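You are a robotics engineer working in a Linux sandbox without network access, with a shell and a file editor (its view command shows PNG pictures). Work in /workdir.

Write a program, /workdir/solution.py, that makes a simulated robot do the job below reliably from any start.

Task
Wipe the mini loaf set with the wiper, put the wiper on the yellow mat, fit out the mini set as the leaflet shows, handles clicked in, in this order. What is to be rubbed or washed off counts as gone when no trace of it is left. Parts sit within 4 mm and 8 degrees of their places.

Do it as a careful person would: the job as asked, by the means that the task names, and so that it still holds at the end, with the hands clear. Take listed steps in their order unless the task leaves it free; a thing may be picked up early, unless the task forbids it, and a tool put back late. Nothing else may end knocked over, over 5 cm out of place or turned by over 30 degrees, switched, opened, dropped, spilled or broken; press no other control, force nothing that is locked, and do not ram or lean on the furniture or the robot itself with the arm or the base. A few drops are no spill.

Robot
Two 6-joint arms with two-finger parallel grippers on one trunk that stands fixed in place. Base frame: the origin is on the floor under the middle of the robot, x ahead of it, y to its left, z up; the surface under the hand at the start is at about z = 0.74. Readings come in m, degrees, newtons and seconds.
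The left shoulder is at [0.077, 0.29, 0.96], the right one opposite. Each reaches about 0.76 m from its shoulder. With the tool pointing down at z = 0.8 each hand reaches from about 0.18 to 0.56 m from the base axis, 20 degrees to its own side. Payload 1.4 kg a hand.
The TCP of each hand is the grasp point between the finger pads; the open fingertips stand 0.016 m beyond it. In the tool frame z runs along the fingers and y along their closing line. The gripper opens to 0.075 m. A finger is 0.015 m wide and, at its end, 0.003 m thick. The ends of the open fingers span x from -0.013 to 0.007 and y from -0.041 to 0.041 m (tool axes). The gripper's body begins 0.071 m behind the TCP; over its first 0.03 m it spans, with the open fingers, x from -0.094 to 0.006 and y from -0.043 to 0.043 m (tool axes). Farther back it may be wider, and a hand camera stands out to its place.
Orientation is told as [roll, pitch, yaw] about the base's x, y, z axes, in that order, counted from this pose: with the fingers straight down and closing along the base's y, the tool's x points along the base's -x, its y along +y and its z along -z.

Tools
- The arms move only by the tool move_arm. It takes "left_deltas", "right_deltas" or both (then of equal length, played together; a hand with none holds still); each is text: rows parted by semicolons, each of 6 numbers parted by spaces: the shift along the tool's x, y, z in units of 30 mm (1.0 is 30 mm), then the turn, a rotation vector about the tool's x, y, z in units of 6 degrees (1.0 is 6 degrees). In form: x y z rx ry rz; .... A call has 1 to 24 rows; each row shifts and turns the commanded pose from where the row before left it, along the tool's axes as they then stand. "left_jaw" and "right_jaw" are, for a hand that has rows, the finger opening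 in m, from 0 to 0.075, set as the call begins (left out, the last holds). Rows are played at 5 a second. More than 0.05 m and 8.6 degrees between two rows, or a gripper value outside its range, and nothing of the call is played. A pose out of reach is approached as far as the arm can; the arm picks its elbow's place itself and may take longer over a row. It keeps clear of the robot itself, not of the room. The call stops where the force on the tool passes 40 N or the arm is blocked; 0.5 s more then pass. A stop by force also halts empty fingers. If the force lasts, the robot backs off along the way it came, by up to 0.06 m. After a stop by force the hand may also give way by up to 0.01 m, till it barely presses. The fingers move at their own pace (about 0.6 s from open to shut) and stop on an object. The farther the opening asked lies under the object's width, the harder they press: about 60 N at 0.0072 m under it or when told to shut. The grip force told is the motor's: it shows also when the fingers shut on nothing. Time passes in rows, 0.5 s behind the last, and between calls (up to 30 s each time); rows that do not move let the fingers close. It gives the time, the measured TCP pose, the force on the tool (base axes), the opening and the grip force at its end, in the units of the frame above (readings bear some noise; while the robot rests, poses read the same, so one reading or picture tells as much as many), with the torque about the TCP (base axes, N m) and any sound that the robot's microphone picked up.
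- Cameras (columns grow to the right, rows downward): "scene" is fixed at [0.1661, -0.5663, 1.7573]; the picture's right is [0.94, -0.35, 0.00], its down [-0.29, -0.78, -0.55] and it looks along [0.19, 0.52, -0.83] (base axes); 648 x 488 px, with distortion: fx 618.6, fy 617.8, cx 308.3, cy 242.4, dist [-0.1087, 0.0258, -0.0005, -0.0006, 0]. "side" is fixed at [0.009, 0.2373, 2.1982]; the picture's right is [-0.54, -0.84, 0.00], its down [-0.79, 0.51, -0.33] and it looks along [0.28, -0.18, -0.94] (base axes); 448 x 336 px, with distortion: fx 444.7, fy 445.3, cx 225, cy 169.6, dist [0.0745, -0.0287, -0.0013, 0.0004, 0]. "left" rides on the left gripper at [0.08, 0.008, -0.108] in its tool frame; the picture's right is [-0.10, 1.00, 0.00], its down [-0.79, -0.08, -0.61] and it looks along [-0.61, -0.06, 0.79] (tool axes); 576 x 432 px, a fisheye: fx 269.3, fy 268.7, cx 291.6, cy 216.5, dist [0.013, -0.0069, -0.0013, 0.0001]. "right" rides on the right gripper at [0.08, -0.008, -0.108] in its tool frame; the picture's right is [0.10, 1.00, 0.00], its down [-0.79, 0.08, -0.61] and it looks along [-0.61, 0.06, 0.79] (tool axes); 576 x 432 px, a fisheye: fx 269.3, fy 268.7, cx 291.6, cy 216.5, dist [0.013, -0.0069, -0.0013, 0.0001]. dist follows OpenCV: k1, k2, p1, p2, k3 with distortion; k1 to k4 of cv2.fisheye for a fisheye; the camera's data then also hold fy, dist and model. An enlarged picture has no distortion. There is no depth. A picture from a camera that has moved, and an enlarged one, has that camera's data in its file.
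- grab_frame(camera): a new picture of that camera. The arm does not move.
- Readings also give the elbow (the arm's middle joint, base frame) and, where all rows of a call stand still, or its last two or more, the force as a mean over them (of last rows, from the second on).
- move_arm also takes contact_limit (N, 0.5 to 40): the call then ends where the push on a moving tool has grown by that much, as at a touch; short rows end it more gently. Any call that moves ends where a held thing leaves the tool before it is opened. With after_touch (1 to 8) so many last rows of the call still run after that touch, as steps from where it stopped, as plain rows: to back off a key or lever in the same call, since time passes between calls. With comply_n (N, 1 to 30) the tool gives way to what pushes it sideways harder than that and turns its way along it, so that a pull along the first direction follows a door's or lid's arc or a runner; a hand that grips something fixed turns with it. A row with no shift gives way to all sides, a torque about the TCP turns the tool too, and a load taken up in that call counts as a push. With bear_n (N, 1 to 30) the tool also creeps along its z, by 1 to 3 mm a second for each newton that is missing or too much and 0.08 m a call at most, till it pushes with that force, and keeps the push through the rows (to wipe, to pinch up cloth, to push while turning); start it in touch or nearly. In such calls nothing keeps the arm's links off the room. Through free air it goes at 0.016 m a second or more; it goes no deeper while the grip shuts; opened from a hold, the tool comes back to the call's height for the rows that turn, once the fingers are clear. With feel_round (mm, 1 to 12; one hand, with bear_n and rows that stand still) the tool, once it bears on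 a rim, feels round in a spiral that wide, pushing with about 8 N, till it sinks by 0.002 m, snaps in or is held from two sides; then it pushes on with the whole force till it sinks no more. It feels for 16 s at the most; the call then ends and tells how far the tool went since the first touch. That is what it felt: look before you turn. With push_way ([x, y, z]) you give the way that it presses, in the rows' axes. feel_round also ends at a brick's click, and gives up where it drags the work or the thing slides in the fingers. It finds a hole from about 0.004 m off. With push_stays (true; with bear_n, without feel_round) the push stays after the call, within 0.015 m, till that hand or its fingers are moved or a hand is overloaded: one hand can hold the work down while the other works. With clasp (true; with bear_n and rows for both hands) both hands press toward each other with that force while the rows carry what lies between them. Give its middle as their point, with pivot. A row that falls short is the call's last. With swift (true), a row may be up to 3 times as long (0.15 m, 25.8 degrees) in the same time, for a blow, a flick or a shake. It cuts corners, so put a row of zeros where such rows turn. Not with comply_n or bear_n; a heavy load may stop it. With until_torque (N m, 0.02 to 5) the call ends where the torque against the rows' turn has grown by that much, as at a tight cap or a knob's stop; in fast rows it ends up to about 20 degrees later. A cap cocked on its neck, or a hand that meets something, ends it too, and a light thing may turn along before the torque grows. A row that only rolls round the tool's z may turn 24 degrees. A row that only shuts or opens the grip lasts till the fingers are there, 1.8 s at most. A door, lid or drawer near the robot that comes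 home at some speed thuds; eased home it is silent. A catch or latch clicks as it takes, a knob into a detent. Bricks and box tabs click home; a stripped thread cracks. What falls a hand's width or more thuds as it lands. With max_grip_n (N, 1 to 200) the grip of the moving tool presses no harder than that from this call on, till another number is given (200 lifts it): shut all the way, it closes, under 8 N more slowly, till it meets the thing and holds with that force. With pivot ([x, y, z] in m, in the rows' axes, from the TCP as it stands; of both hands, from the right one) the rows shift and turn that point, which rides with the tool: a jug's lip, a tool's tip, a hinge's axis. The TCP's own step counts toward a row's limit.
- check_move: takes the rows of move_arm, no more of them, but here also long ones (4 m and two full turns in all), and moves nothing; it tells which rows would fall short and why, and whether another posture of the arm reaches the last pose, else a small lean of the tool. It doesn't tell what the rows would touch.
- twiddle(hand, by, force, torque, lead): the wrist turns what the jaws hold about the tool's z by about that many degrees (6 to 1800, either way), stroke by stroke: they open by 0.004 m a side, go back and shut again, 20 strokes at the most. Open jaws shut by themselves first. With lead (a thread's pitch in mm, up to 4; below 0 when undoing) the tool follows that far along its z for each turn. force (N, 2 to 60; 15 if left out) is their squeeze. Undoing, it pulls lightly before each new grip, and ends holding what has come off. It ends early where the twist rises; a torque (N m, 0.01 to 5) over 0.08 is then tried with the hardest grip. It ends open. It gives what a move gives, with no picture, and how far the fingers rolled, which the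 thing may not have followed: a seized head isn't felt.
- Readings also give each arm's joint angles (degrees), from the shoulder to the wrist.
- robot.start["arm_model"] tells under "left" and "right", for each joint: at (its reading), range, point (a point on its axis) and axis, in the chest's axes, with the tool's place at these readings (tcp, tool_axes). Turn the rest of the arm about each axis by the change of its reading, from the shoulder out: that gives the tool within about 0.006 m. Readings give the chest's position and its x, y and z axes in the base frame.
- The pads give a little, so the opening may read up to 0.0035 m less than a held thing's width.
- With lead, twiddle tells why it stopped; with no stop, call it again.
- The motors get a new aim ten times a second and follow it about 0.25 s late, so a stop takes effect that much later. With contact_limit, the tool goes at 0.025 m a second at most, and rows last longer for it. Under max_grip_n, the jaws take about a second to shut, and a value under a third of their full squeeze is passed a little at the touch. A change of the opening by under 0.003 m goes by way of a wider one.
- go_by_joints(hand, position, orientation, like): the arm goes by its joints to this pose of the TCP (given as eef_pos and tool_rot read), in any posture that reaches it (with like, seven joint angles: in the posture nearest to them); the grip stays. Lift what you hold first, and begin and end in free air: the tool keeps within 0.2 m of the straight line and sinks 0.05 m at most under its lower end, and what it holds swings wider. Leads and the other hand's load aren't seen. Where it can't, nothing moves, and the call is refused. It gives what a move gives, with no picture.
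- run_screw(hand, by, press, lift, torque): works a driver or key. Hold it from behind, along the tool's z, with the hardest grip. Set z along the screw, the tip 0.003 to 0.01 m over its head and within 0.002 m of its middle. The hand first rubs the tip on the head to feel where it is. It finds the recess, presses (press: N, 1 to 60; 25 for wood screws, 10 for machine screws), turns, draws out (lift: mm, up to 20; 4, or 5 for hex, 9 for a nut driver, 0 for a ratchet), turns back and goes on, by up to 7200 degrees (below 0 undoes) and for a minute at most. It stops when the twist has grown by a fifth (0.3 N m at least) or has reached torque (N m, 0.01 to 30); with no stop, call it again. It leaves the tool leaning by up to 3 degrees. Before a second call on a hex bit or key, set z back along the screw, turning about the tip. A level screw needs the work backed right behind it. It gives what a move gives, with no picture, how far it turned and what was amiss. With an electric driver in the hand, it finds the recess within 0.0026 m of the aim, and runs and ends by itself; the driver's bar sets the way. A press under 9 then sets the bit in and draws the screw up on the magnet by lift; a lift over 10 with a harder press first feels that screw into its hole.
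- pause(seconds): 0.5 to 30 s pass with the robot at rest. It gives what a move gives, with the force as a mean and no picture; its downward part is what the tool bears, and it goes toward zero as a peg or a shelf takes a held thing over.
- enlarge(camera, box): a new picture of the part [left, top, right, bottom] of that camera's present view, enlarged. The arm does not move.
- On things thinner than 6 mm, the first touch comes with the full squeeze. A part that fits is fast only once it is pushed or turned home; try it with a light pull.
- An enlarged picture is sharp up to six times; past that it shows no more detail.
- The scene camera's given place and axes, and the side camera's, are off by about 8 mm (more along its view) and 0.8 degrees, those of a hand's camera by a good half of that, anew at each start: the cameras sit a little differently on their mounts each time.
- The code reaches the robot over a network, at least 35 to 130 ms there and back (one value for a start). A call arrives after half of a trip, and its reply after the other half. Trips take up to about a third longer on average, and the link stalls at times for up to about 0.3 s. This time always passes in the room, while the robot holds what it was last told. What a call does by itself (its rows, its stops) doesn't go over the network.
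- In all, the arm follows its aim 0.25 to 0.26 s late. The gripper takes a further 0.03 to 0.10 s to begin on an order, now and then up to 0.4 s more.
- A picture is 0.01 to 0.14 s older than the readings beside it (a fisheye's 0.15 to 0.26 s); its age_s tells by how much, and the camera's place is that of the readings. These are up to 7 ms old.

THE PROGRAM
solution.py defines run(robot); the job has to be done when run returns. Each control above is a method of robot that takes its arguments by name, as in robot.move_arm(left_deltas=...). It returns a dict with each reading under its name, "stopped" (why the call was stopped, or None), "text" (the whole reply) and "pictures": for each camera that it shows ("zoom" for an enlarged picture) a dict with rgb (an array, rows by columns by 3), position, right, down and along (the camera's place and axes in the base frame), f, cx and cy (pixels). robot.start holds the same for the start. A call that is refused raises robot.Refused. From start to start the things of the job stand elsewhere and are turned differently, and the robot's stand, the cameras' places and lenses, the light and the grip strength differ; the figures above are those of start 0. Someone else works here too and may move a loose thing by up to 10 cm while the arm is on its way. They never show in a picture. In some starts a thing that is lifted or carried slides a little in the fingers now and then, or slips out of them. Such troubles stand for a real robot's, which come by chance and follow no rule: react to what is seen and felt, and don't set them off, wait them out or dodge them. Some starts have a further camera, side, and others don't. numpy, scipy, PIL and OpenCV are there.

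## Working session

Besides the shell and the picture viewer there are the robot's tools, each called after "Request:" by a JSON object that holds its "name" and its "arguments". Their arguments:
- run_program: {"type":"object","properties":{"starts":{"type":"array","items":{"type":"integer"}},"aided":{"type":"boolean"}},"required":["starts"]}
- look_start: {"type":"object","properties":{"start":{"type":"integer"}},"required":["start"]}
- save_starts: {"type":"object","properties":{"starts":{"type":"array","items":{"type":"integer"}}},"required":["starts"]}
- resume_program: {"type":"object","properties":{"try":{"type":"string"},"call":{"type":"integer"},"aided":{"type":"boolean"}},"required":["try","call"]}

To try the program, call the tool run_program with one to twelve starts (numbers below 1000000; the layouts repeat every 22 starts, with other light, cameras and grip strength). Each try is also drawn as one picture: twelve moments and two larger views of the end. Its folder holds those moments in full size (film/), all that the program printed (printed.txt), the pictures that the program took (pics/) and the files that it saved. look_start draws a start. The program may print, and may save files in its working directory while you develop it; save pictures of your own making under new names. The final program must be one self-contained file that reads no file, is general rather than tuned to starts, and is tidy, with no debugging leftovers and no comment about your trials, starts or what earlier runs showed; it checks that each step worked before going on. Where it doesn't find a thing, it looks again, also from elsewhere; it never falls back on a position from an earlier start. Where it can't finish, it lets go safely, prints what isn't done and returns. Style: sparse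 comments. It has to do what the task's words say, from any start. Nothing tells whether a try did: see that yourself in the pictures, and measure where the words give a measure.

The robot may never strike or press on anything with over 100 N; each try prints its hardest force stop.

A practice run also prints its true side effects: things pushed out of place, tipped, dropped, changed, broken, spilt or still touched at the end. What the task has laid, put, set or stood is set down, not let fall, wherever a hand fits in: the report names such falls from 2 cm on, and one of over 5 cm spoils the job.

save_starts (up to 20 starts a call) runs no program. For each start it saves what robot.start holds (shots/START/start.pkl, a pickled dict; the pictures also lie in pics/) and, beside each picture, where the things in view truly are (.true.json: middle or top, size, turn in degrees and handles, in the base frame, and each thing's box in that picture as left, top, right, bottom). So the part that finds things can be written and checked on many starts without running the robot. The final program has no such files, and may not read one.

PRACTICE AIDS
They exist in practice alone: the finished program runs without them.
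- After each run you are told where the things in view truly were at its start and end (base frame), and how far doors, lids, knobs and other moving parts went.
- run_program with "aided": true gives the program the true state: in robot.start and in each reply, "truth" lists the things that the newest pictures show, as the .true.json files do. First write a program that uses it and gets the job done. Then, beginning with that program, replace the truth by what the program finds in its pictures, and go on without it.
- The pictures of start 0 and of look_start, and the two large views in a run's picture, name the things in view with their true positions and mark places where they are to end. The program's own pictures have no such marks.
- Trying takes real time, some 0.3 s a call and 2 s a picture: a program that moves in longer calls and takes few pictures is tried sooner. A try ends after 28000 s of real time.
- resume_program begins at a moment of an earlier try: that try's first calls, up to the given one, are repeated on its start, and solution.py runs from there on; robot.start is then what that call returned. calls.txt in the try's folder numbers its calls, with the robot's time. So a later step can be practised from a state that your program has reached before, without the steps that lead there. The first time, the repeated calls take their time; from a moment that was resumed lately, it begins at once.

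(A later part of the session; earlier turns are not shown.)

View /workdir/w/m0.png

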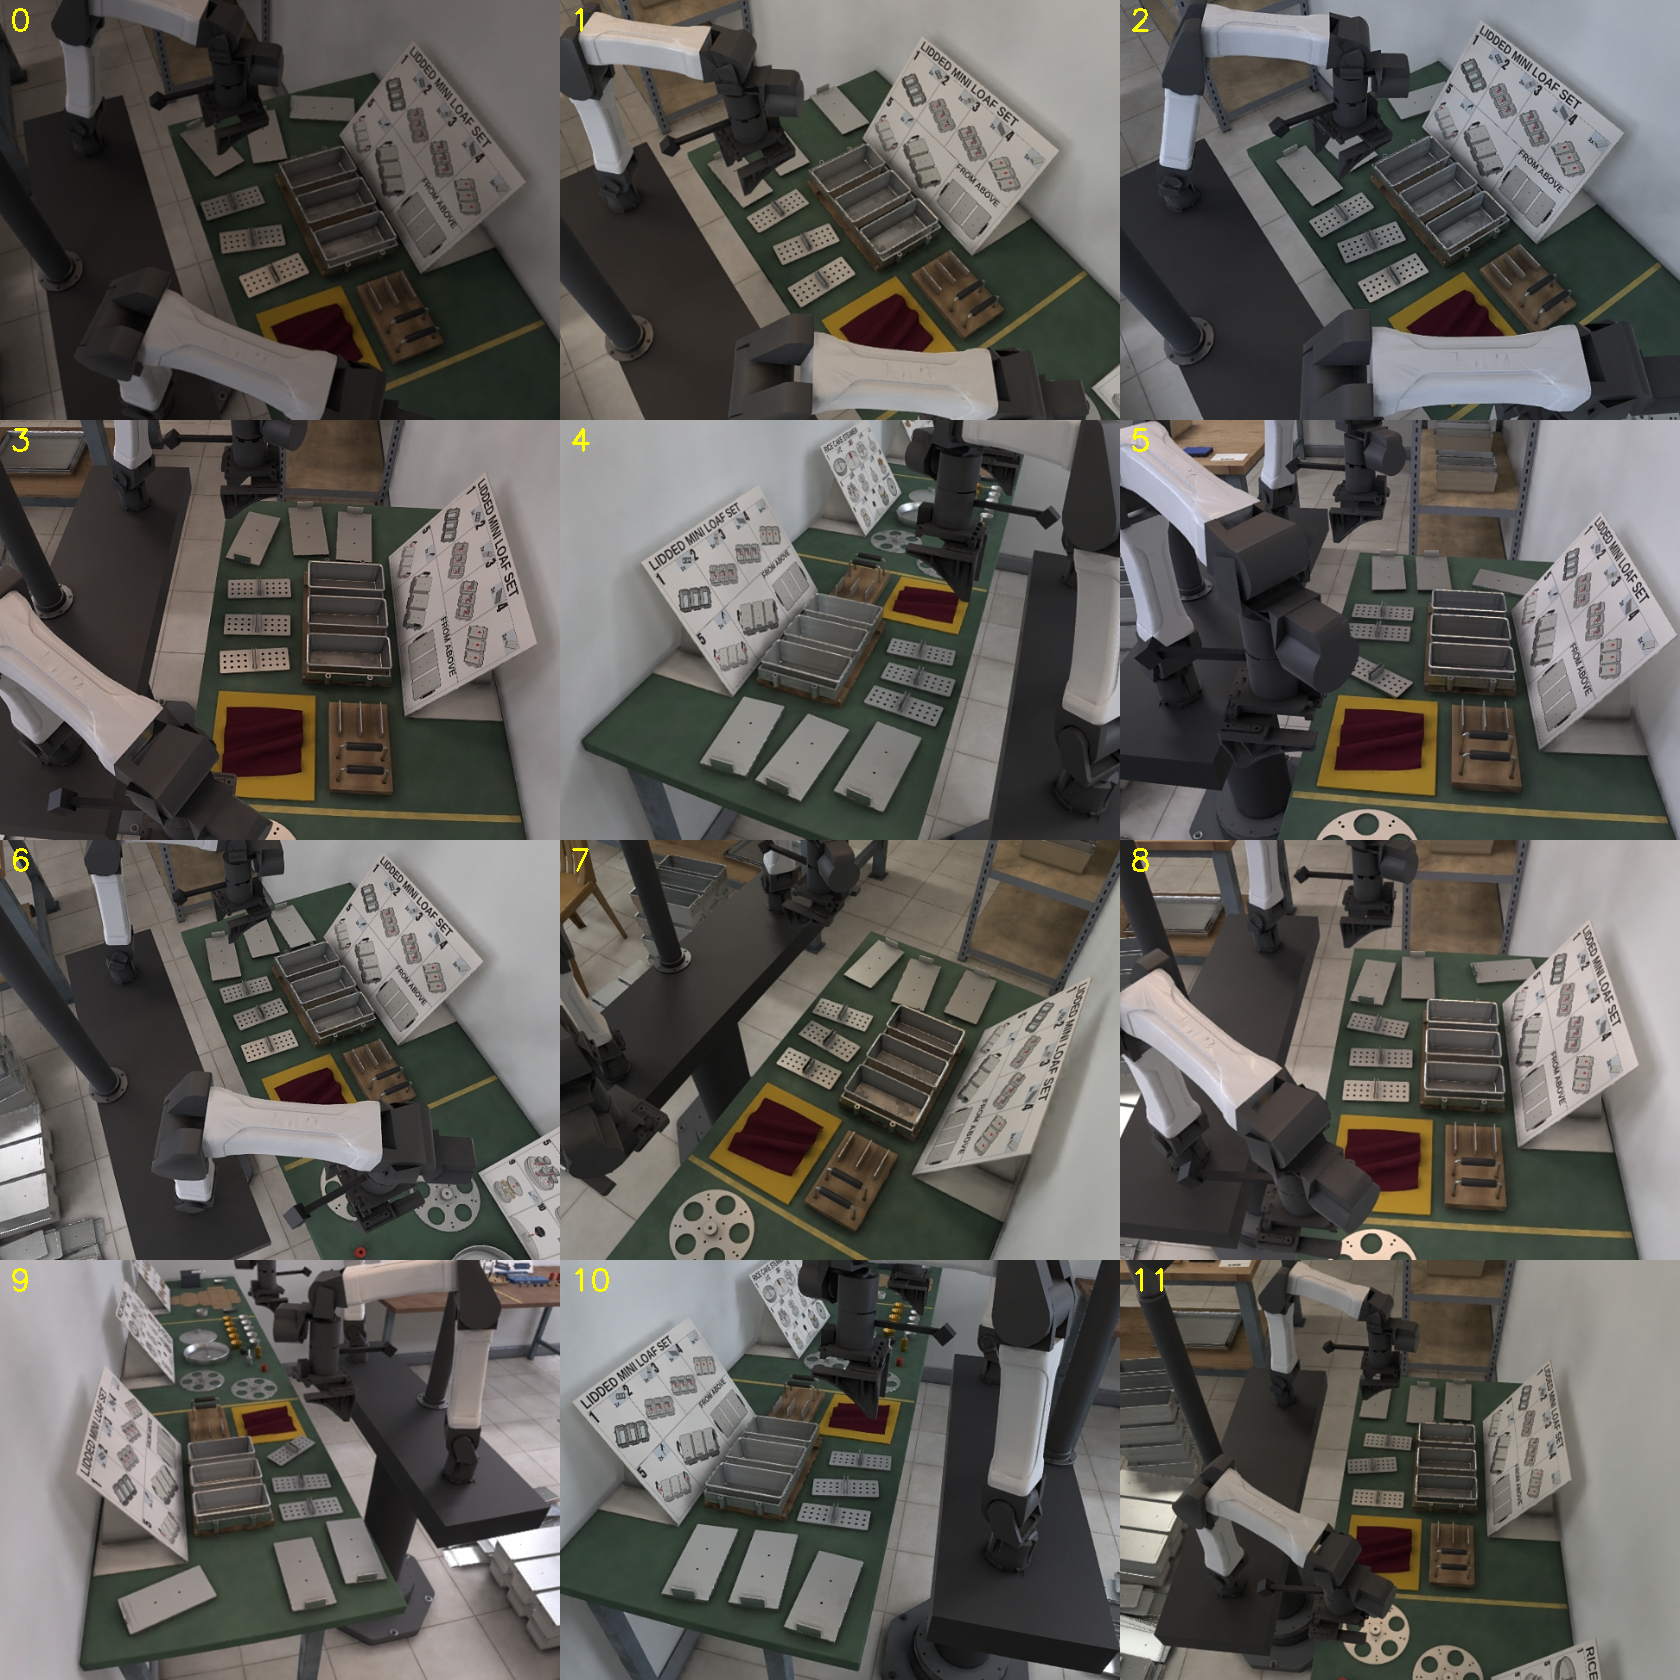

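View /workdir/w/m1.png

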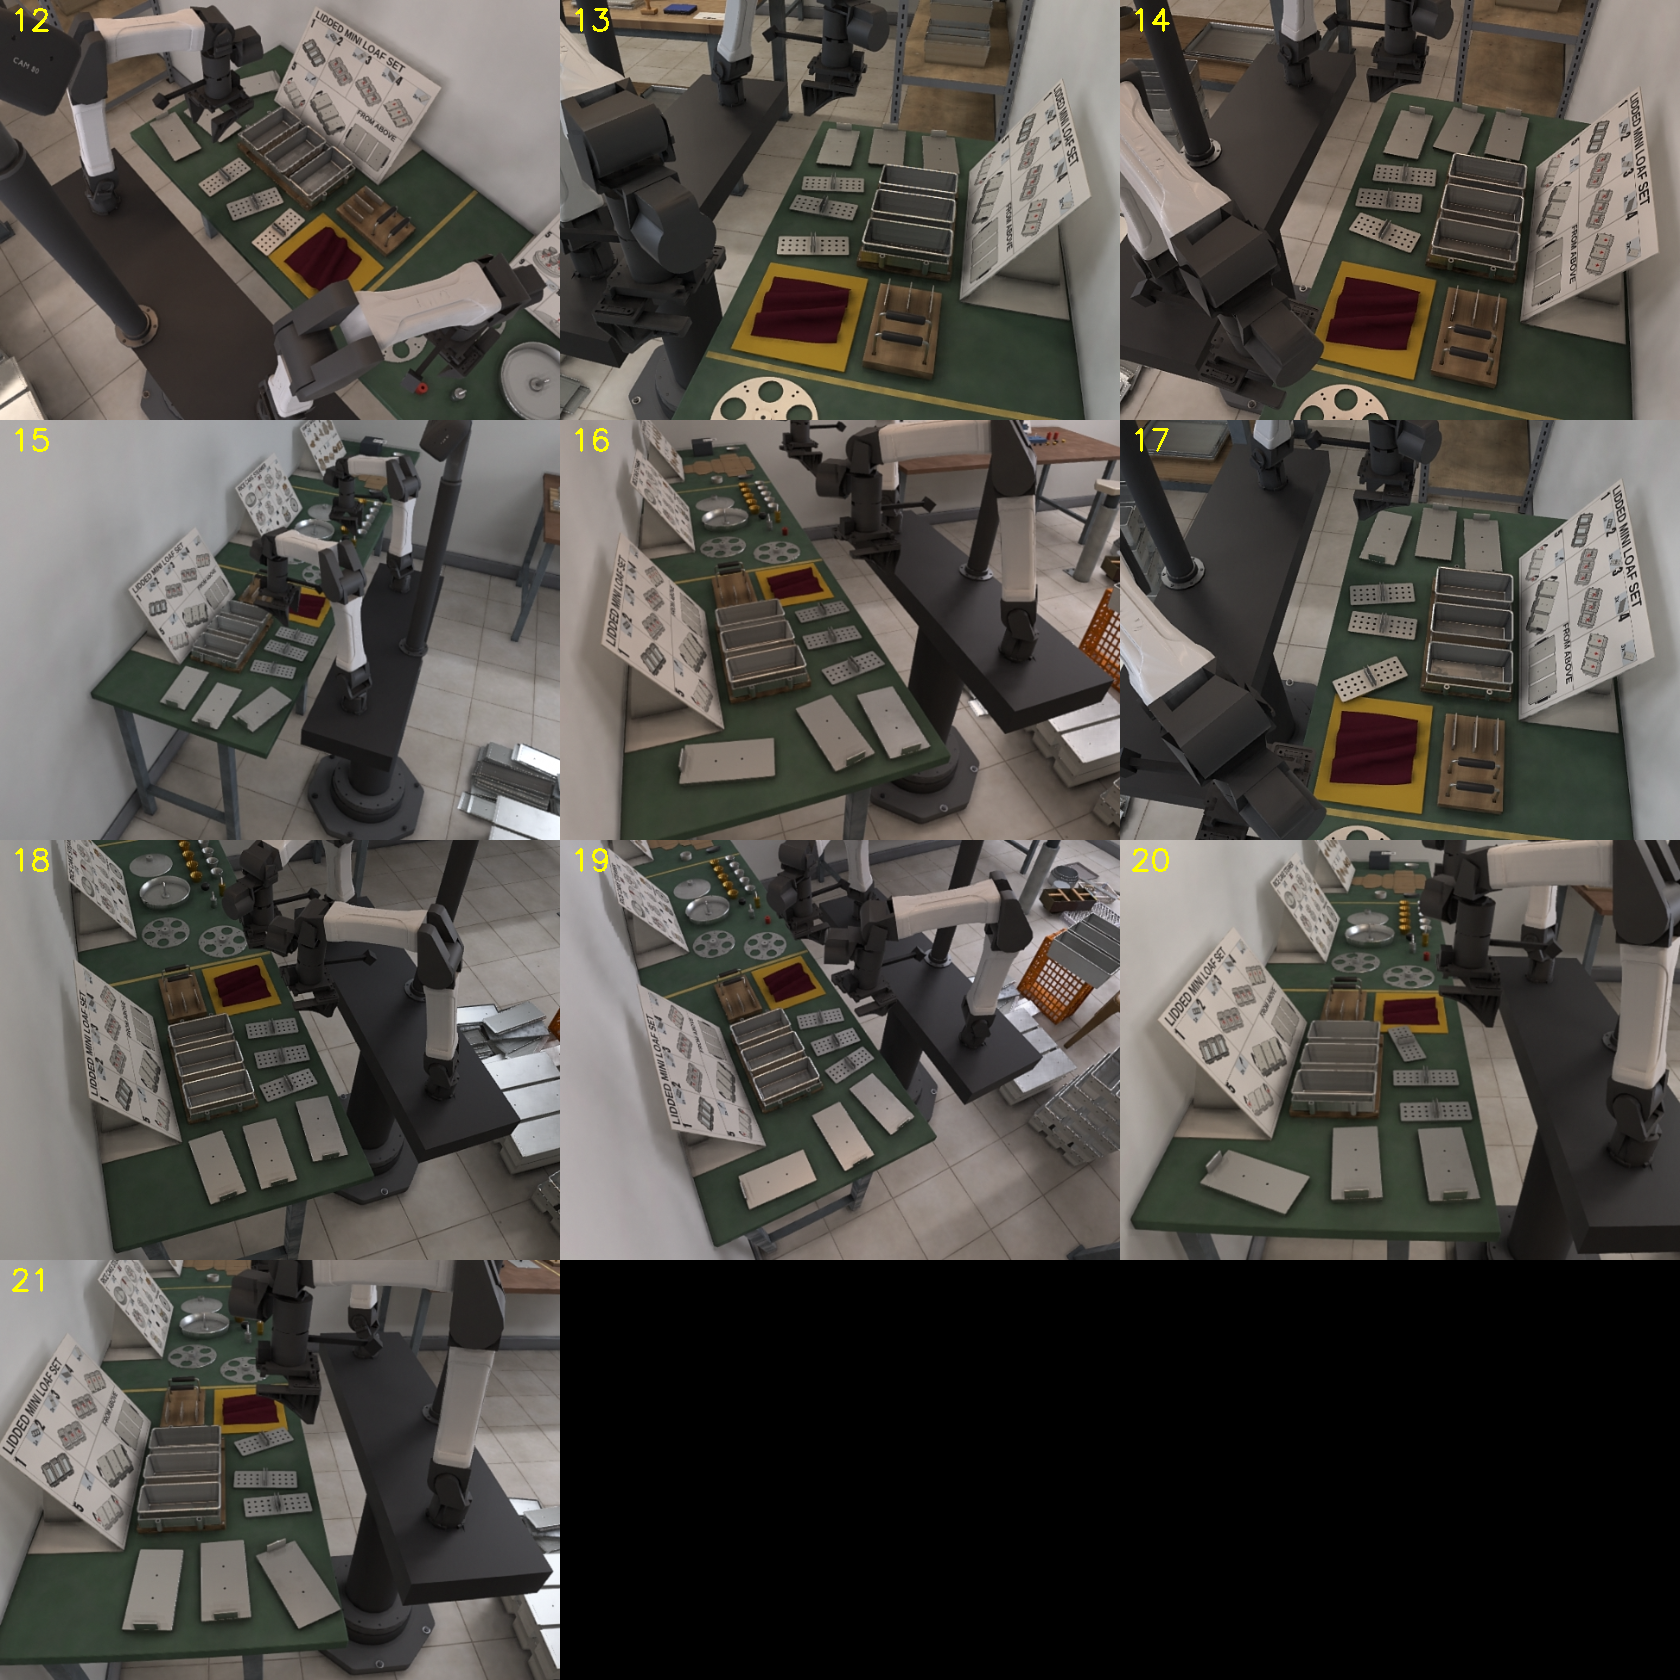

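```bash
cd /workdir; python3 - <<'E'
import pickle,json,cv2,numpy as np
for i in range(22):
    th={}
    for c in ['scene','left','right','side']:
        try: t=json.load(open(f'shots/{i}/pics/000_{c}.true.json'))
        except: continue
        for x in t['things']:
            p=x.get('centre',x.get('top'))
            th[(x['name'],tuple(p))]=x
    sy=[k[1][1] for k in th if k[0]=='mini loaf set'][0]
    print(i,sy,'L',[(k[1][0],k[1][1],int(th[k]['yaw'])) for k in sorted(th) if 'lid' in k[0]],'F',[(k[1][0],round(k[1][1]-sy,3),int(th[k]['yaw'])) for k in sorted(th,key=lambda k:k[1][1]) if 'floor' in k[0]])
E
cat > solution.py <<'E'
import numpy as np, cv2
def save(name,p):
    cv2.imwrite(name+'.png',p['rgb'][:,:,::-1])
def run(robot):
    print(robot.start.get('truth'))
    for i,b in enumerate([[450,40,640,200],[430,130,620,330],[345,150,460,240],[345,220,460,320],[370,320,470,420],[330,90,440,160],[260,185,350,260]]):
        r=robot.enlarge(camera='scene',box=b)
        print(r['text'])
        print({k:v for k,v in r['pictures']['zoom'].items() if k!='rgb'}, r['pictures']['zoom']['rgb'].shape)
E
```

```text
0 0.01 L [(0.335, 0.29, -164), (0.471, 0.281, 170), (0.647, 0.319, -114)] F [(0.356, -0.104, -86), (0.342, -0.004, -101), (0.332, 0.104, -90)]
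1 0.06 L [(0.324, 0.307, -176), (0.452, 0.339, 179), (0.658, 0.372, 179)] F [(0.339, -0.099, -89), (0.361, -0.001, -96), (0.354, 0.111, -86)]
2 0.06 L [(0.338, 0.292, -177), (0.457, 0.331, -175), (0.709, 0.343, 80)] F [(0.35, -0.104, 86), (0.36, -0.006, -100), (0.344, 0.091, -89)]
3 0.06 L [(0.328, 0.311, -15), (0.458, 0.345, -174), (0.571, 0.331, 177)] F [(0.354, -0.1, -83), (0.354, -0.009, -88), (0.352, 0.092, -85)]
4 0.01 L [(0.342, 0.256, 174), (0.465, 0.285, 174), (0.581, 0.284, -176)] F [(0.352, -0.076, -87), (0.336, 0.013, -91), (0.343, 0.096, -95)]
5 0.01 L [(0.343, 0.293, -173), (0.458, 0.302, -175), (0.65, 0.269, 73)] F [(0.357, -0.116, 58), (0.344, 0.028, -90), (0.347, 0.105, 89)]
6 0.11 L [(0.335, 0.35, 169), (0.465, 0.389, 174), (0.574, 0.386, -180)] F [(0.346, -0.094, -92), (0.362, 0.008, -88), (0.355, 0.101, -94)]
7 0.06 L [(0.325, 0.337, 174), (0.451, 0.324, -172), (0.588, 0.353, -179)] F [(0.349, -0.096, -90), (0.35, -0.007, -95), (0.338, 0.079, 95)]
8 0.06 L [(0.32, 0.308, -8), (0.433, 0.333, -178), (0.662, 0.378, -79)] F [(0.357, -0.108, -88), (0.36, -0.013, -88), (0.344, 0.091, -100)]
9 0.11 L [(0.304, 0.361, 176), (0.425, 0.396, -180), (0.692, 0.405, 108)] F [(0.348, -0.117, 124), (0.358, 0.02, -95), (0.36, 0.113, -91)]
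10 0.06 L [(0.33, 0.353, 176), (0.448, 0.325, -174), (0.564, 0.34, -175)] F [(0.346, -0.086, -85), (0.359, 0.017, -79), (0.362, 0.108, -87)]
11 0.16 L [(0.316, 0.433, 178), (0.462, 0.421, 178), (0.578, 0.446, 178)] F [(0.357, -0.116, -90), (0.329, 0.001, 98), (0.367, 0.095, -92)]
12 0.16 L [(0.341, 0.451, 172), (0.46, 0.429, -177), (0.64, 0.457, 70)] F [(0.356, -0.14, 95), (0.365, -0.038, 72), (0.36, 0.082, 89)]
13 0.06 L [(0.327, 0.321, -177), (0.447, 0.35, -176), (0.578, 0.345, -173)] F [(0.358, -0.11, -77), (0.349, 0.014, -93), (0.349, 0.103, -80)]
14 0.06 L [(0.337, 0.291, 178), (0.456, 0.334, 171), (0.573, 0.346, 176)] F [(0.354, -0.084, -102), (0.342, 0.006, -84), (0.358, 0.09, -84)]
15 0.06 L [(0.324, 0.317, 159), (0.453, 0.357, 180), (0.579, 0.329, -178)] F [(0.345, -0.096, -91), (0.353, -0.014, -93), (0.358, 0.087, -83)]
16 0.01 L [(0.327, 0.301, -180), (0.447, 0.289, -170), (0.653, 0.297, 79)] F [(0.345, -0.113, -85), (0.355, 0.0, -89), (0.343, 0.119, -80)]
17 0.01 L [(0.33, 0.267, -8), (0.448, 0.298, 179), (0.558, 0.276, -176)] F [(0.351, -0.133, -56), (0.358, 0.0, -91), (0.344, 0.084, -78)]
18 0.01 L [(0.327, 0.258, 175), (0.465, 0.285, 179), (0.59, 0.284, -175)] F [(0.344, -0.09, -97), (0.349, 0.013, -95), (0.361, 0.104, -84)]
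19 0.06 L [(0.335, 0.314, -169), (0.47, 0.348, -177), (0.66, 0.38, 88)] F [(0.354, -0.084, -102), (0.352, 0.017, 88), (0.352, 0.108, -79)]
20 -0.04 L [(0.327, 0.221, -175), (0.487, 0.222, -175), (0.657, 0.273, 70)] F [(0.396, -0.118, 18), (0.354, 0.015, -88), (0.339, 0.124, -87)]
21 0.06 L [(0.324, 0.342, 22), (0.455, 0.325, -178), (0.58, 0.338, 176)] F [(0.354, -0.129, -67), (0.361, 0.006, -94), (0.341, 0.086, -87)]
```

Request:
{"name": "run_program", "arguments": {"starts": [3], "aided": true}}

```text
start 3: the program ran to its end; ended at 1 s after 7 calls; force stops 0; side effects: none; picture: runs/003_start3/film.png
truly, at the start (base frame, m): wiper middle [0.384, -0.216, 0.751]; mini loaf set middle [0.54, 0.06, 0.772], turned -90.0 degrees; yellow mat top [0.385, -0.218, 0.744], turned -90.0 degrees; pierced false floor middle [0.352, 0.152, 0.752], turned -85.0 degrees; tin divider middle [0.522, -0.174, 0.764], turned -90.0 degrees; mini sliding lid middle [0.328, 0.311, 0.755], turned -15.0 degrees; pierced false floor middle [0.354, 0.051, 0.752], turned -88.0 degrees; tin divider middle [0.56, -0.174, 0.764], turned -90.0 degrees; mini sliding lid middle [0.458, 0.345, 0.755], turned -174.0 degrees; pierced false floor middle [0.354, -0.04, 0.752], turned -83.0 degrees; tin divider middle [0.598, -0.174, 0.764], turned -90.0 degrees; mini sliding lid middle [0.571, 0.331, 0.755], turned 177.0 degrees; carrying handle middle [0.56, -0.244, 0.778], turned -90.0 degrees; carrying handle middle [0.56, -0.286, 0.778], turned -90.0 degrees; red spacer middle [0.325, -0.565, 0.752], turned 180.0 degrees; five-hole plate middle [0.385, -0.435, 0.748], turned -65.0 degrees
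truly, at the end (base frame, m): wiper middle [0.384, -0.216, 0.751]; mini loaf set middle [0.54, 0.06, 0.772], turned -90.0 degrees; yellow mat top [0.385, -0.218, 0.744], turned -90.0 degrees; pierced false floor middle [0.352, 0.152, 0.752], turned -85.0 degrees; tin divider middle [0.522, -0.174, 0.764], turned -90.0 degrees; mini sliding lid middle [0.328, 0.311, 0.755], turned -15.0 degrees; pierced false floor middle [0.354, 0.051, 0.752], turned -88.0 degrees; tin divider middle [0.56, -0.174, 0.764], turned -90.0 degrees; mini sliding lid middle [0.458, 0.345, 0.755], turned -174.0 degrees; pierced false floor middle [0.354, -0.04, 0.752], turned -83.0 degrees; tin divider middle [0.598, -0.174, 0.764], turned -90.0 degrees; mini sliding lid middle [0.571, 0.331, 0.755], turned 177.0 degrees; carrying handle middle [0.56, -0.244, 0.778], turned -90.0 degrees; carrying handle middle [0.56, -0.286, 0.778], turned -90.0 degrees; red spacer middle [0.325, -0.565, 0.752], turned 180.0 degrees; five-hole plate middle [0.385, -0.435, 0.748], turned -65.0 degrees
: 'carrying handle', 'centre': [0.56, -0.286, 0.778], 'size': [0.015, 0.085, 0.068], 'yaw': -90.0, 'tilt': 3, 'foot_top_z': [0.744, 0.812]}, {'name': 'red spacer', 'centre': [0.325, -0.565, 0.752], 'size': [0.02, 0.02, 0.024], 'yaw': 180.0, 'tilt': 0, 'foot_top_z': [0.74, 0.764]}, {'name': 'five-hole plate', 'centre': [0.385, -0.435, 0.748], 'size': [0.156, 0.156, 0.016], 'yaw': -65.0, 'tilt': 0, 'foot_top_z': [0.74, 0.756]}]
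2.89 times; it has an f, cx and cy of its own
{'position': array([ 0.412 , -0.628 ,  1.6634]), 'right': array([0.9983, 0.0585, 0.    ]), 'down': array([ 0.0474, -0.8075, -0.588 ]), 'along': array([-0.0344,  0.587 , -0.8089]), 'f': 1787.5, 'cx': -382.9, 'cy': 611.0, 'age_s': 0.093} (488, 648, 3)
2.36 times; it has an f, cx and cy of its own
{'position': array([ 0.412 , -0.628 ,  1.6634]), 'right': array([0.9983, 0.0585, 0.    ]), 'down': array([ 0.0474, -0.8075, -0.588 ]), 'along': array([-0.0344,  0.587 , -0.8089]), 'f': 1460.2, 'cx': -200.3, 'cy': 273.9, 'age_s': 0.06} (488, 648, 3)
5.36 times; it has an f, cx and cy of its own
{'position': array([ 0.412 , -0.628 ,  1.6634]), 'right': array([0.9983, 0.0585, 0.    ]), 'down': array([ 0.0474, -0.8075, -0.588 ]), 'along': array([-0.0344,  0.587 , -0.8089]), 'f': 3316.1, 'cx': -185.1, 'cy': 500.5, 'age_s': 0.073} (488, 648, 3)
4.83 times; it has an f, cx and cy of its own
{'position': array([ 0.412 , -0.628 ,  1.6634]), 'right': array([0.9983, 0.0585, 0.    ]), 'down': array([ 0.0474, -0.8075, -0.588 ]), 'along': array([-0.0344,  0.587 , -0.8089]), 'f': 2986.5, 'cx': -134.3, 'cy': 109.0, 'age_s': 0.097} (488, 648, 3)
4.74 times; it has an f, cx and cy of its own
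{'position': array([ 0.412 , -0.628 ,  1.6634]), 'right': array([0.9983, 0.0585, 0.    ]), 'down': array([ 0.0474, -0.8075, -0.588 ]), 'along': array([-0.0344,  0.587 , -0.8089]), 'f': 2929.3, 'cx': -212.3, 'cy': -369.3, 'age_s': 0.11} (488, 648, 3)
5.81 times; it has an f, cx and cy of its own
{'position': array([ 0.412 , -0.628 ,  1.6634]), 'right': array([0.9983, 0.0585, 0.    ]), 'down': array([ 0.0474, -0.8075, -0.588 ]), 'along': array([-0.0344,  0.587 , -0.8089]), 'f': 3595.7, 'cx': -126.7, 'cy': 932.4, 'age_s': 0.058} (488, 648, 3)
6.49 times; it has an f, cx and cy of its own
{'position': array([ 0.412 , -0.628 ,  1.6634]), 'right': array([0.9983, 0.0585, 0.    ]), 'down': array([ 0.0474, -0.8075, -0.588 ]), 'along': array([-0.0344,  0.587 , -0.8089]), 'f': 4011.7, 'cx': 345.4, 'cy': 373.0, 'age_s': 0.071} (488, 648, 3)
```

```bash
cd /workdir; ls -R runs/003_start3 | head -60; cat runs/003_start3/calls.txt
```

```text
runs/003_start3:
calls.txt
film
film.png
pics
printed.txt
solution.py

runs/003_start3/film:
00_0s.png
01_0s.png
02_0s.png
03_0s.png
04_0s.png
05_0s.png
06_1s.png
07_1s.png
08_1s.png
09_1s.png
10_1s.png
11_1s.png

runs/003_start3/pics:
000_left.json
000_left.png
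000_right.json
000_right.png
000_scene.json
000_scene.png
000_side.json
000_side.png
001_zoom.json
001_zoom.png
002_zoom.json
002_zoom.png
003_zoom.json
003_zoom.png
004_zoom.json
004_zoom.png
005_zoom.json
005_zoom.png
006_zoom.json
006_zoom.png
007_zoom.json
007_zoom.png
1 0.1 s enlarge
2 0.2 s enlarge
3 0.3 s enlarge
4 0.4 s enlarge
5 0.4 s enlarge
6 0.5 s enlarge
7 0.6 s enlarge
```

```bash
cd /workdir; cat > mont.py <<'E'
import sys,cv2,numpy as np
def mont(files,out,cols=2,scale=1.0,gamma=1.0,label=True):
    ims=[]
    for f in files:
        im=cv2.imread(f) if isinstance(f,str) else f
        if scale!=1: im=cv2.resize(im,None,fx=scale,fy=scale,interpolation=cv2.INTER_AREA if scale<1 else cv2.INTER_CUBIC)
        if gamma!=1: im=(255*(im/255.)**gamma).astype(np.uint8)
        if label and isinstance(f,str): cv2.putText(im,f.split('/')[-1][:-4],(5,18),0,0.6,(0,255,255),2)
        ims.append(im)
    h=max(i.shape[0] for i in ims); w=max(i.shape[1] for i in ims)
    ims=[cv2.copyMakeBorder(i,0,h-i.shape[0],0,w-i.shape[1],0) for i in ims]
    while len(ims)%cols: ims.append(ims[0]*0)
    cv2.imwrite(out,np.vstack([np.hstack(ims[r:r+cols]) for r in range(0,len(ims),cols)]))
if __name__=='__main__':
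    mont(sys.argv[5:],sys.argv[1],int(sys.argv[2]),float(sys.argv[3]),float(sys.argv[4]))
E
python3 mont.py w/a.png 2 1 0.75 runs/003_start3/pics/00[1-6]_zoom.png
```

```text
(no output)
```

View /workdir/w/a.png

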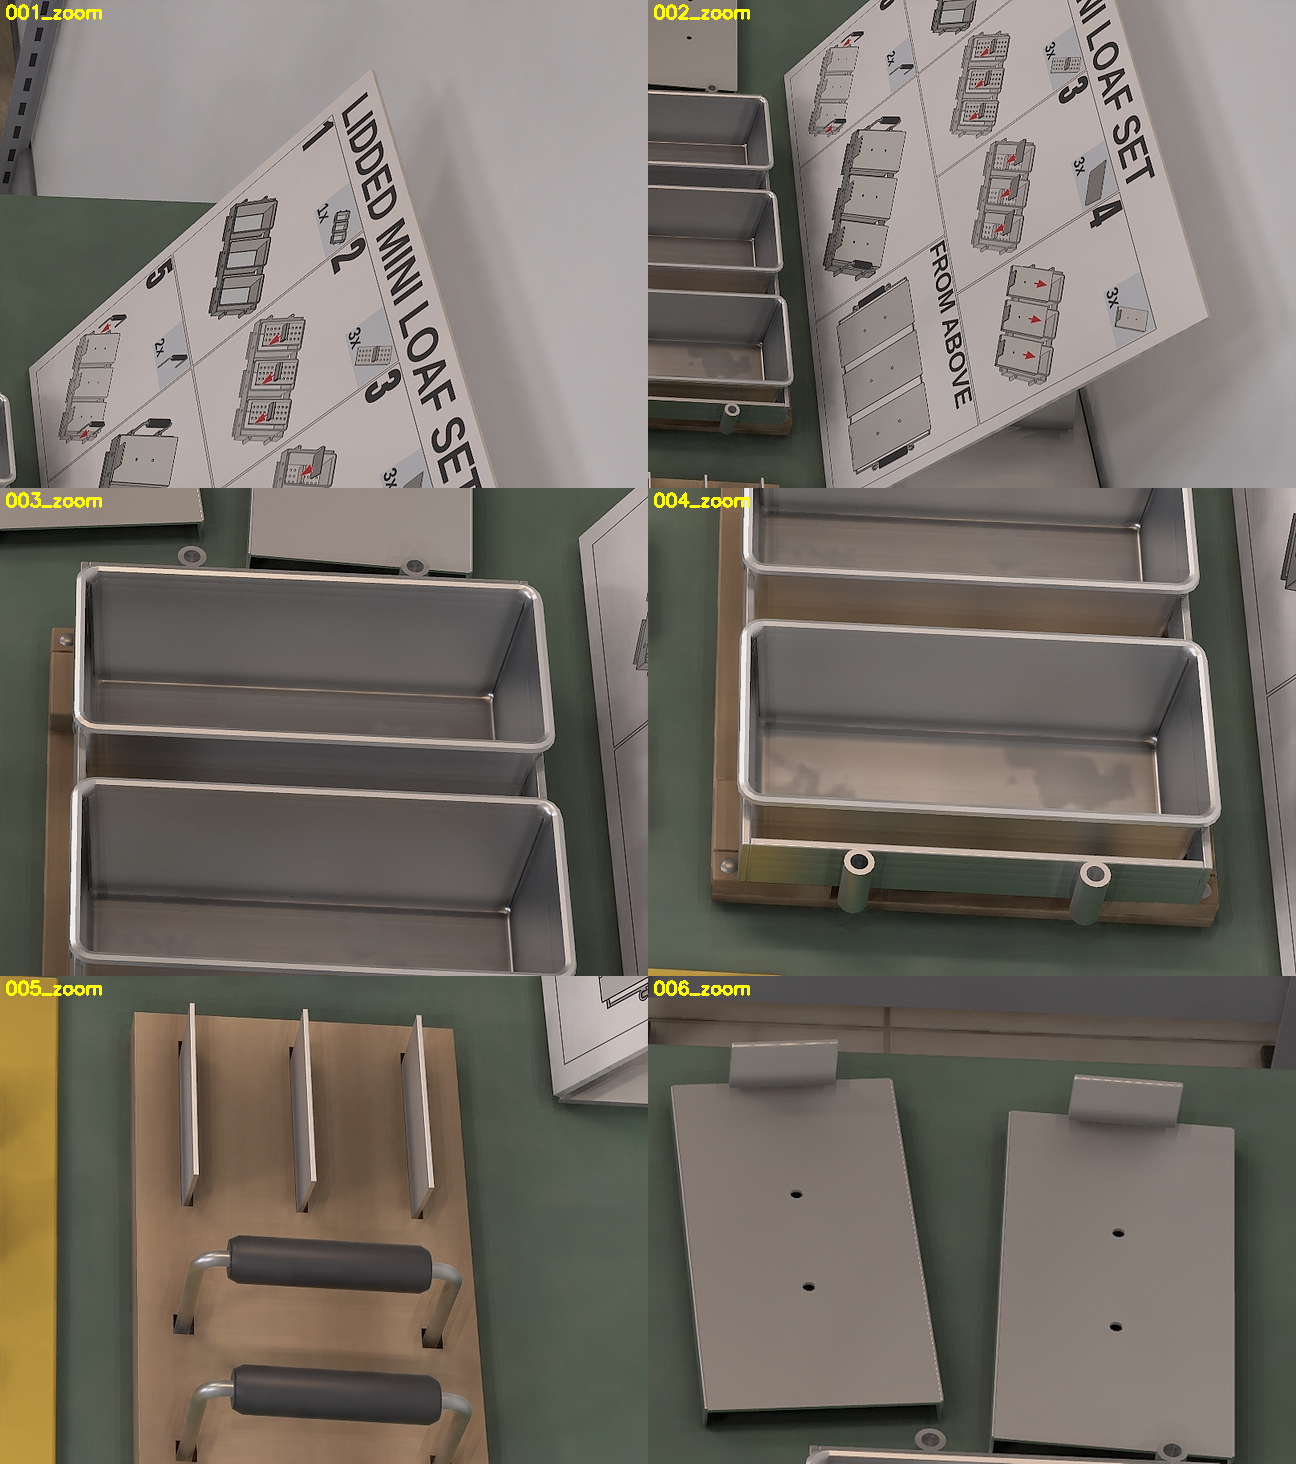

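```bash
cd /workdir; cat > solution.py <<'E'
import numpy as np, cv2
def proj(c,p):
    d=np.array(p)-c['position']; x=d@c['right']/(d@c['along']); y=d@c['down']/(d@c['along'])
    return c['cx']+c['f']*x, c['cy']+c['f']*y
def run(robot):
    for v in (60,130,200):
        for u in (320,390,460):
            r=robot.enlarge(camera='scene',box=[u,v-40,u+108,v+41])
    r=robot.move_arm(left_deltas='0 0 0 0 0 0')
    print(r['text'], list(r.keys()), list(r['pictures']))
    for k in range(3):
        r=robot.move_arm(left_deltas='0 0 0 0 0 0')
        print(r['clock'],r['left_eef_pos'],r['left_tool_rot'],r['left_wrist_force'])
    for d in ['-1 0 0 0 0 0','-1 0 0 0 0 0','1 0 0 0 0 0','1 0 0 0 0 0','0 0 1 0 0 0','0 0 1 0 0 0','0 0 -1 0 0 0','0 0 -1 0 0 0','0 1 0 0 0 0','0 -1 0 0 0 0']+['0 0.033 0 0 0 0']*6+['0 -0.033 0 0 0 0']*6:
        r=robot.move_arm(left_deltas=d)
        print(d,r['clock'],r['left_eef_pos'],r['left_tool_rot'],r['left_wrist_force'],r['left_joint angles'])
    print(robot.check_move(left_deltas='-12 0 0 0 0 0;-4 0 0 0 0 0'))
E
```

```text
(no output)
```

Request:
{"name": "run_program", "arguments": {"starts": [12]}}

```text
start 12: the program ran to its end; ended at 21 s after 36 calls; force stops 0; side effects: none; picture: runs/004_start12/film.png
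truly, at the start (base frame, m): wiper middle [0.384, -0.116, 0.751]; mini loaf set middle [0.54, 0.16, 0.772], turned -90.0 degrees; yellow mat top [0.385, -0.118, 0.744], turned -90.0 degrees; pierced false floor middle [0.36, 0.242, 0.752], turned 89.0 degrees; tin divider middle [0.522, -0.074, 0.764], turned -90.0 degrees; mini sliding lid middle [0.341, 0.451, 0.755], turned 172.0 degrees; pierced false floor middle [0.365, 0.122, 0.752], turned 72.0 degrees; tin divider middle [0.56, -0.074, 0.764], turned -90.0 degrees; mini sliding lid middle [0.46, 0.429, 0.755], turned -177.0 degrees; pierced false floor middle [0.356, 0.02, 0.752], turned 95.0 degrees; tin divider middle [0.598, -0.074, 0.764], turned -90.0 degrees; mini sliding lid middle [0.64, 0.457, 0.755], turned 70.0 degrees; carrying handle middle [0.56, -0.144, 0.778], turned -90.0 degrees; carrying handle middle [0.56, -0.186, 0.778], turned -90.0 degrees; red spacer middle [0.325, -0.465, 0.752], turned 180.0 degrees; short silver post middle [0.37, -0.525, 0.771], turned 180.0 degrees
truly, at the end (base frame, m): wiper middle [0.384, -0.116, 0.751]; mini loaf set middle [0.54, 0.16, 0.772], turned -90.0 degrees; yellow mat top [0.385, -0.118, 0.744], turned -90.0 degrees; pierced false floor middle [0.36, 0.242, 0.752], turned 89.0 degrees; tin divider middle [0.522, -0.074, 0.764], turned -90.0 degrees; mini sliding lid middle [0.341, 0.451, 0.755], turned 172.0 degrees; pierced false floor middle [0.365, 0.122, 0.752], turned 72.0 degrees; tin divider middle [0.56, -0.074, 0.764], turned -90.0 degrees; mini sliding lid middle [0.46, 0.429, 0.755], turned -177.0 degrees; pierced false floor middle [0.356, 0.02, 0.752], turned 95.0 degrees; tin divider middle [0.598, -0.074, 0.764], turned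 -90.0 degrees; mini sliding lid middle [0.64, 0.457, 0.755], turned 70.0 degrees; carrying handle middle [0.56, -0.144, 0.778], turned -90.0 degrees; carrying handle middle [0.56, -0.186, 0.778], turned -90.0 degrees; red spacer middle [0.325, -0.465, 0.752], turned 180.0 degrees; short silver post middle [0.37, -0.525, 0.771], turned 180.0 degrees
, 0.6] [12.1, 9.0, 0.0, 101.2, 69.2, 90.3, 12.0]
0 0 1 0 0 0 8.4 [0.3241, 0.234, 0.9231] [0.1, -0.6, -0.2] [0.3, 0.7, 0.7] [12.3, 10.2, 0.0, 106.3, 62.9, 90.3, 12.1]
0 0 -1 0 0 0 9.2 [0.3214, 0.2353, 0.9473] [0.3, 0.2, 0.0] [-2.0, 0.0, -0.8] [12.1, 9.4, 0.0, 101.9, 68.9, 90.3, 12.1]
0 0 -1 0 0 0 9.9 [0.3202, 0.2324, 0.9777] [0.3, 0.1, -0.1] [-0.7, 1.3, -1.0] [12.7, 8.7, 0.0, 95.7, 75.7, 90.2, 12.5]
0 1 0 0 0 0 10.7 [0.3234, 0.2601, 0.9779] [0.3, -0.2, -0.1] [1.8, -0.7, 0.6] [7.6, 8.1, 0.0, 96.4, 75.4, 90.3, 7.5]
0 -1 0 0 0 0 11.4 [0.3207, 0.2338, 0.979] [0.2, -0.4, -0.1] [-1.8, 1.6, -0.5] [12.4, 8.3, 0.0, 95.7, 75.5, 90.3, 12.3]
0 0.033 0 0 0 0 12.2 [0.3207, 0.2333, 0.9791] [0.2, -0.5, -0.1] [-0.7, 0.6, 0.2] [12.5, 8.3, 0.0, 95.7, 75.5, 90.2, 12.4]
0 0.033 0 0 0 0 13.0 [0.321, 0.2334, 0.979] [0.2, -0.4, -0.1] [-1.6, -0.2, -0.9] [12.5, 8.4, 0.0, 95.7, 75.5, 90.2, 12.3]
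0 0.033 0 0 0 0 13.7 [0.3211, 0.2337, 0.979] [0.2, -0.5, -0.1] [-0.4, 0.5, -0.4] [12.4, 8.4, 0.0, 95.7, 75.5, 90.2, 12.3]
0 0.033 0 0 0 0 14.5 [0.3208, 0.2349, 0.9798] [0.2, -0.3, 0.1] [-0.8, -0.5, -0.7] [12.2, 8.3, 0.0, 95.6, 75.7, 90.3, 12.3]
0 0.033 0 0 0 0 15.3 [0.3211, 0.2349, 0.9795] [0.2, -0.3, 0.0] [-0.3, -1.0, 0.1] [12.2, 8.4, 0.0, 95.7, 75.7, 90.3, 12.2]
0 0.033 0 0 0 0 16.0 [0.3215, 0.2361, 0.9795] [0.2, -0.4, 0.0] [0.8, 0.1, 0.5] [12.0, 8.4, 0.0, 95.7, 75.7, 90.3, 11.9]
0 -0.033 0 0 0 0 16.8 [0.3214, 0.2358, 0.9795] [0.2, -0.4, -0.1] [-0.2, -0.2, 0.7] [12.0, 8.4, 0.0, 95.7, 75.7, 90.3, 12.0]
0 -0.033 0 0 0 0 17.6 [0.321, 0.2348, 0.9794] [0.2, -0.3, -0.2] [-2.8, 0.9, -1.6] [12.3, 8.4, 0.0, 95.6, 75.7, 90.3, 12.0]
0 -0.033 0 0 0 0 18.3 [0.3214, 0.2346, 0.9794] [0.2, -0.4, -0.2] [0.0, 0.2, 0.4] [12.3, 8.4, 0.0, 95.7, 75.6, 90.3, 12.1]
0 -0.033 0 0 0 0 19.1 [0.3209, 0.234, 0.9794] [0.2, -0.4, -0.1] [-0.4, -0.3, 0.1] [12.3, 8.4, 0.0, 95.6, 75.6, 90.3, 12.2]
0 -0.033 0 0 0 0 19.9 [0.3207, 0.2332, 0.9794] [0.2, -0.4, -0.1] [-0.4, 0.0, -0.1] [12.5, 8.4, 0.0, 95.6, 75.7, 90.2, 12.4]
0 -0.033 0 0 0 0 20.6 [0.3208, 0.232, 0.9795] [0.2, -0.4, -0.2] [-0.3, 0.0, 0.2] [12.7, 8.4, 0.0, 95.6, 75.6, 90.2, 12.6]
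{'stopped': None, 'text': 'left hand would fall short: row 1, 2 (row 1: joint 4 at its end (1 is at the shoulder); short by 0.237 m and 0.0 degrees; no clear posture reaches the last pose from here)', 'left hand would fall short': 'row 1, 2 (row 1: joint 4 at its end (1 is at the shoulder); short by 0.237 m and 0.0 degrees; no clear posture reaches the last pose from here)', 'pictures': {}}
```

```bash
cd /workdir; head -c 3500 runs/004_start12/printed.txt; ls runs/004_start12/pics | head -40; python3 mont.py w/a.png 3 0.9 0.75 runs/004_start12/pics/00[1-9]_zoom.png
```

```text
clock: 1.5
left_eef_pos: [0.3214, 0.2314, 0.9791]
left_tool_rot: [0.2, -0.3, 0.0]
left_wrist_force: [0.8, 0.1, 0.8]
left_mean force: [0.36, -0.13, -0.29]
left_torque: [-0.02, 0.02, 0.03]
left_gripper_width: 0.0748
left_gripper_force: 0.0
left_joint angles: [12.8, 8.6, 0.0, 95.4, 75.7, 90.2, 12.8]
left_elbow: [0.119, 0.2899, 1.2216]
right_eef_pos: [0.2933, -0.4121, 0.9772]
right_tool_rot: [-0.7, 0.0, -0.2]
right_wrist_force: [0.3, 0.0, -0.2]
right_mean force: [0.26, 0.06, -0.12]
right_torque: [-0.02, 0.0, -0.01]
right_gripper_width: 0.0748
right_gripper_force: 0.1
right_joint angles: [-21.7, 5.6, 0.0, 99.3, 74.8, 90.6, -21.5]
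right_elbow: [0.1064, -0.3168, 1.2219]
left joints allow a turn about the tool's z of: [140.0, -110.0]
chest position: [0.0001, -0.0001, 0.9598]
chest axes: [[1.0, 0.0, 0.0], [0.0, 1.0, 0.0], [0.0, 0.0, 1.0]] ['stopped', 'text', 'clock', 'left_eef_pos', 'left_tool_rot', 'left_wrist_force', 'left_mean force', 'left_torque', 'left_gripper_width', 'left_gripper_force', 'left_joint angles', 'left_elbow', 'right_eef_pos', 'right_tool_rot', 'right_wrist_force', 'right_mean force', 'right_torque', 'right_gripper_width', 'right_gripper_force', 'right_joint angles', 'right_elbow', "left joints allow a turn about the tool's z of", 'chest position', 'chest axes', 'pictures'] []
2.3 [0.3214, 0.2314, 0.9791] [0.2, -0.3, 0.0] [-0.1, 0.0, -0.9]
3.0 [0.3214, 0.2314, 0.9791] [0.2, -0.3, 0.0] [-0.2, -0.6, -0.2]
3.8 [0.3214, 0.2314, 0.9791] [0.2, -0.3, 0.0] [-0.1, 0.4, 0.7]
-1 0 0 0 0 0 4.6 [0.3509, 0.2325, 0.9793] [0.1, -0.7, -0.1] [-3.1, 0.4, -0.6] [11.6, 14.6, 0.0, 88.1, 76.6, 90.3, 11.5]
-1 0 0 0 0 0 5.3 [0.3796, 0.2309, 0.9794] [0.2, -0.6, 0.0] [-2.5, 0.4, -2.3] [10.9, 21.4, 0.0, 79.2, 78.9, 90.3, 10.9]
1 0 0 0 0 0 6.1 [0.3534, 0.2349, 0.9806] [0.3, -0.1, 0.0] [3.6, 0.1, 1.3] [11.1, 15.6, 0.0, 86.6, 77.6, 90.3, 11.0]
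1 0 0 0 0 0 6.9 [0.3224, 0.2349, 0.9798] [0.3, -0.1, -0.1] [2.7, 0.3, 1.3] [12.1, 8.9, 0.0, 94.9, 76.1, 90.3, 12.0]
0 0 1 0 0 0 7.6 [0.3235, 0.2344, 0.9518] [0.1, -0.7, -0.1] [-0.4, 0.0, 0.6] [12.1, 9.0, 0.0, 101.2, 69.2, 90.3, 12.0]
0 0 1 0 0 0 8.4 [0.3241, 0.234, 0.9231] [0.1, -0.6, -0.2] [0.3, 0.7, 0.7] [12.3, 10.2, 0.0, 106.3, 62.9, 90.3, 12.1]
0 0 -1 0 0 0 9.2 [0.3214, 0.2353, 0.9473] [0.3, 0.2, 0.0] [-2.0, 0.0, -0.8] [12.1, 9.4, 0.0, 101.9, 68.9, 90.3, 12.1]
0 0 -1 0 0 0 9.9 [0.3202, 0.2324, 0.9777] [0.3, 0.1, -0.1] [-0.7, 1.3, -1.0] [12.7, 8.7, 0.0, 95.7, 75.7, 90.2, 12.5]
0 1 0 0 0 0 10.7 [0.3234, 0.2601, 0.9779] [0.3, -0.2, -0.1] [1.8, -0.7, 0.6] [7.6, 8.1, 0.0, 96.4, 75.4, 90.3, 7.5]
0 -1 0 0 0 0 11.4 [0.3207, 0.2338, 0.979] [0.2, -0.4, -0.1] [-1.8, 1.6, -0.5] [12.4, 8.3, 0.0, 95.7, 75.5, 90.3, 12.3]
0 0.033 0 0 0 0 12.2 [0.3207, 0.2333, 0.9791] [0.2, -0.5, -0.1] [-0.7, 0.6, 0.2] [12.5, 8.3, 0.0, 95.7, 75.5, 90.2, 12.4]
0 0.033 0 0 0 0 13.0 [0.321, 0.2334, 0.979] [0.2, -0.4, -0.1] [-1.6, -0.2, -0.9] [12.5, 8.4, 0.0, 95.7, 75.5, 90.2, 12.3]
0 0.033 0 0 0 0 13.7 [0.3211, 0.2337, 0.979] [0.2, -0.5, -0.1] [-0.4, 0.5, -0.4] [12.4, 8.4, 0.0, 95.7, 75.5, 90.2, 12.3]
0 0.033 0 0 0 0 14.5 [0.3208, 0.2349, 0.9798] [0.2, -0.3, 0.1] [-0.8, -0.5, -0.7] [12.2, 8.3, 0.0, 95.6, 75.7, 90.3, 12.3]
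0 0.033 0 0 0 0 15.3 [0.3211, 0.2349, 0.9795] [0.2, -0.3, 0.0] [-0.3, -1.0, 0.1] [12.2, 8.4, 0.0, 95.7, 75.7, 90.3, 12.2]
0 0.033 0 0 0 0 16.0 [0.3215, 0.2361, 0.9795] [0.2, -0.4, 0.0] [0.8, 0.1, 0.5] [12.0, 8.4, 0.0, 95.7, 75.7, 90.3, 11.9]
0 -0.033 0 0 0 0 16.8 [0.3214, 0.2358, 0.9795] [0.2, -0.4, -0.1] [-0.2, -0.2, 0.7] [12.0, 8000_left.json
000_left.png
000_right.json
000_right.png
000_scene.json
000_scene.png
000_side.json
000_side.png
001_zoom.json
001_zoom.png
002_zoom.json
002_zoom.png
003_zoom.json
003_zoom.png
004_zoom.json
004_zoom.png
005_zoom.json
005_zoom.png
006_zoom.json
006_zoom.png
007_zoom.json
007_zoom.png
008_zoom.json
008_zoom.png
009_zoom.json
009_zoom.png
```

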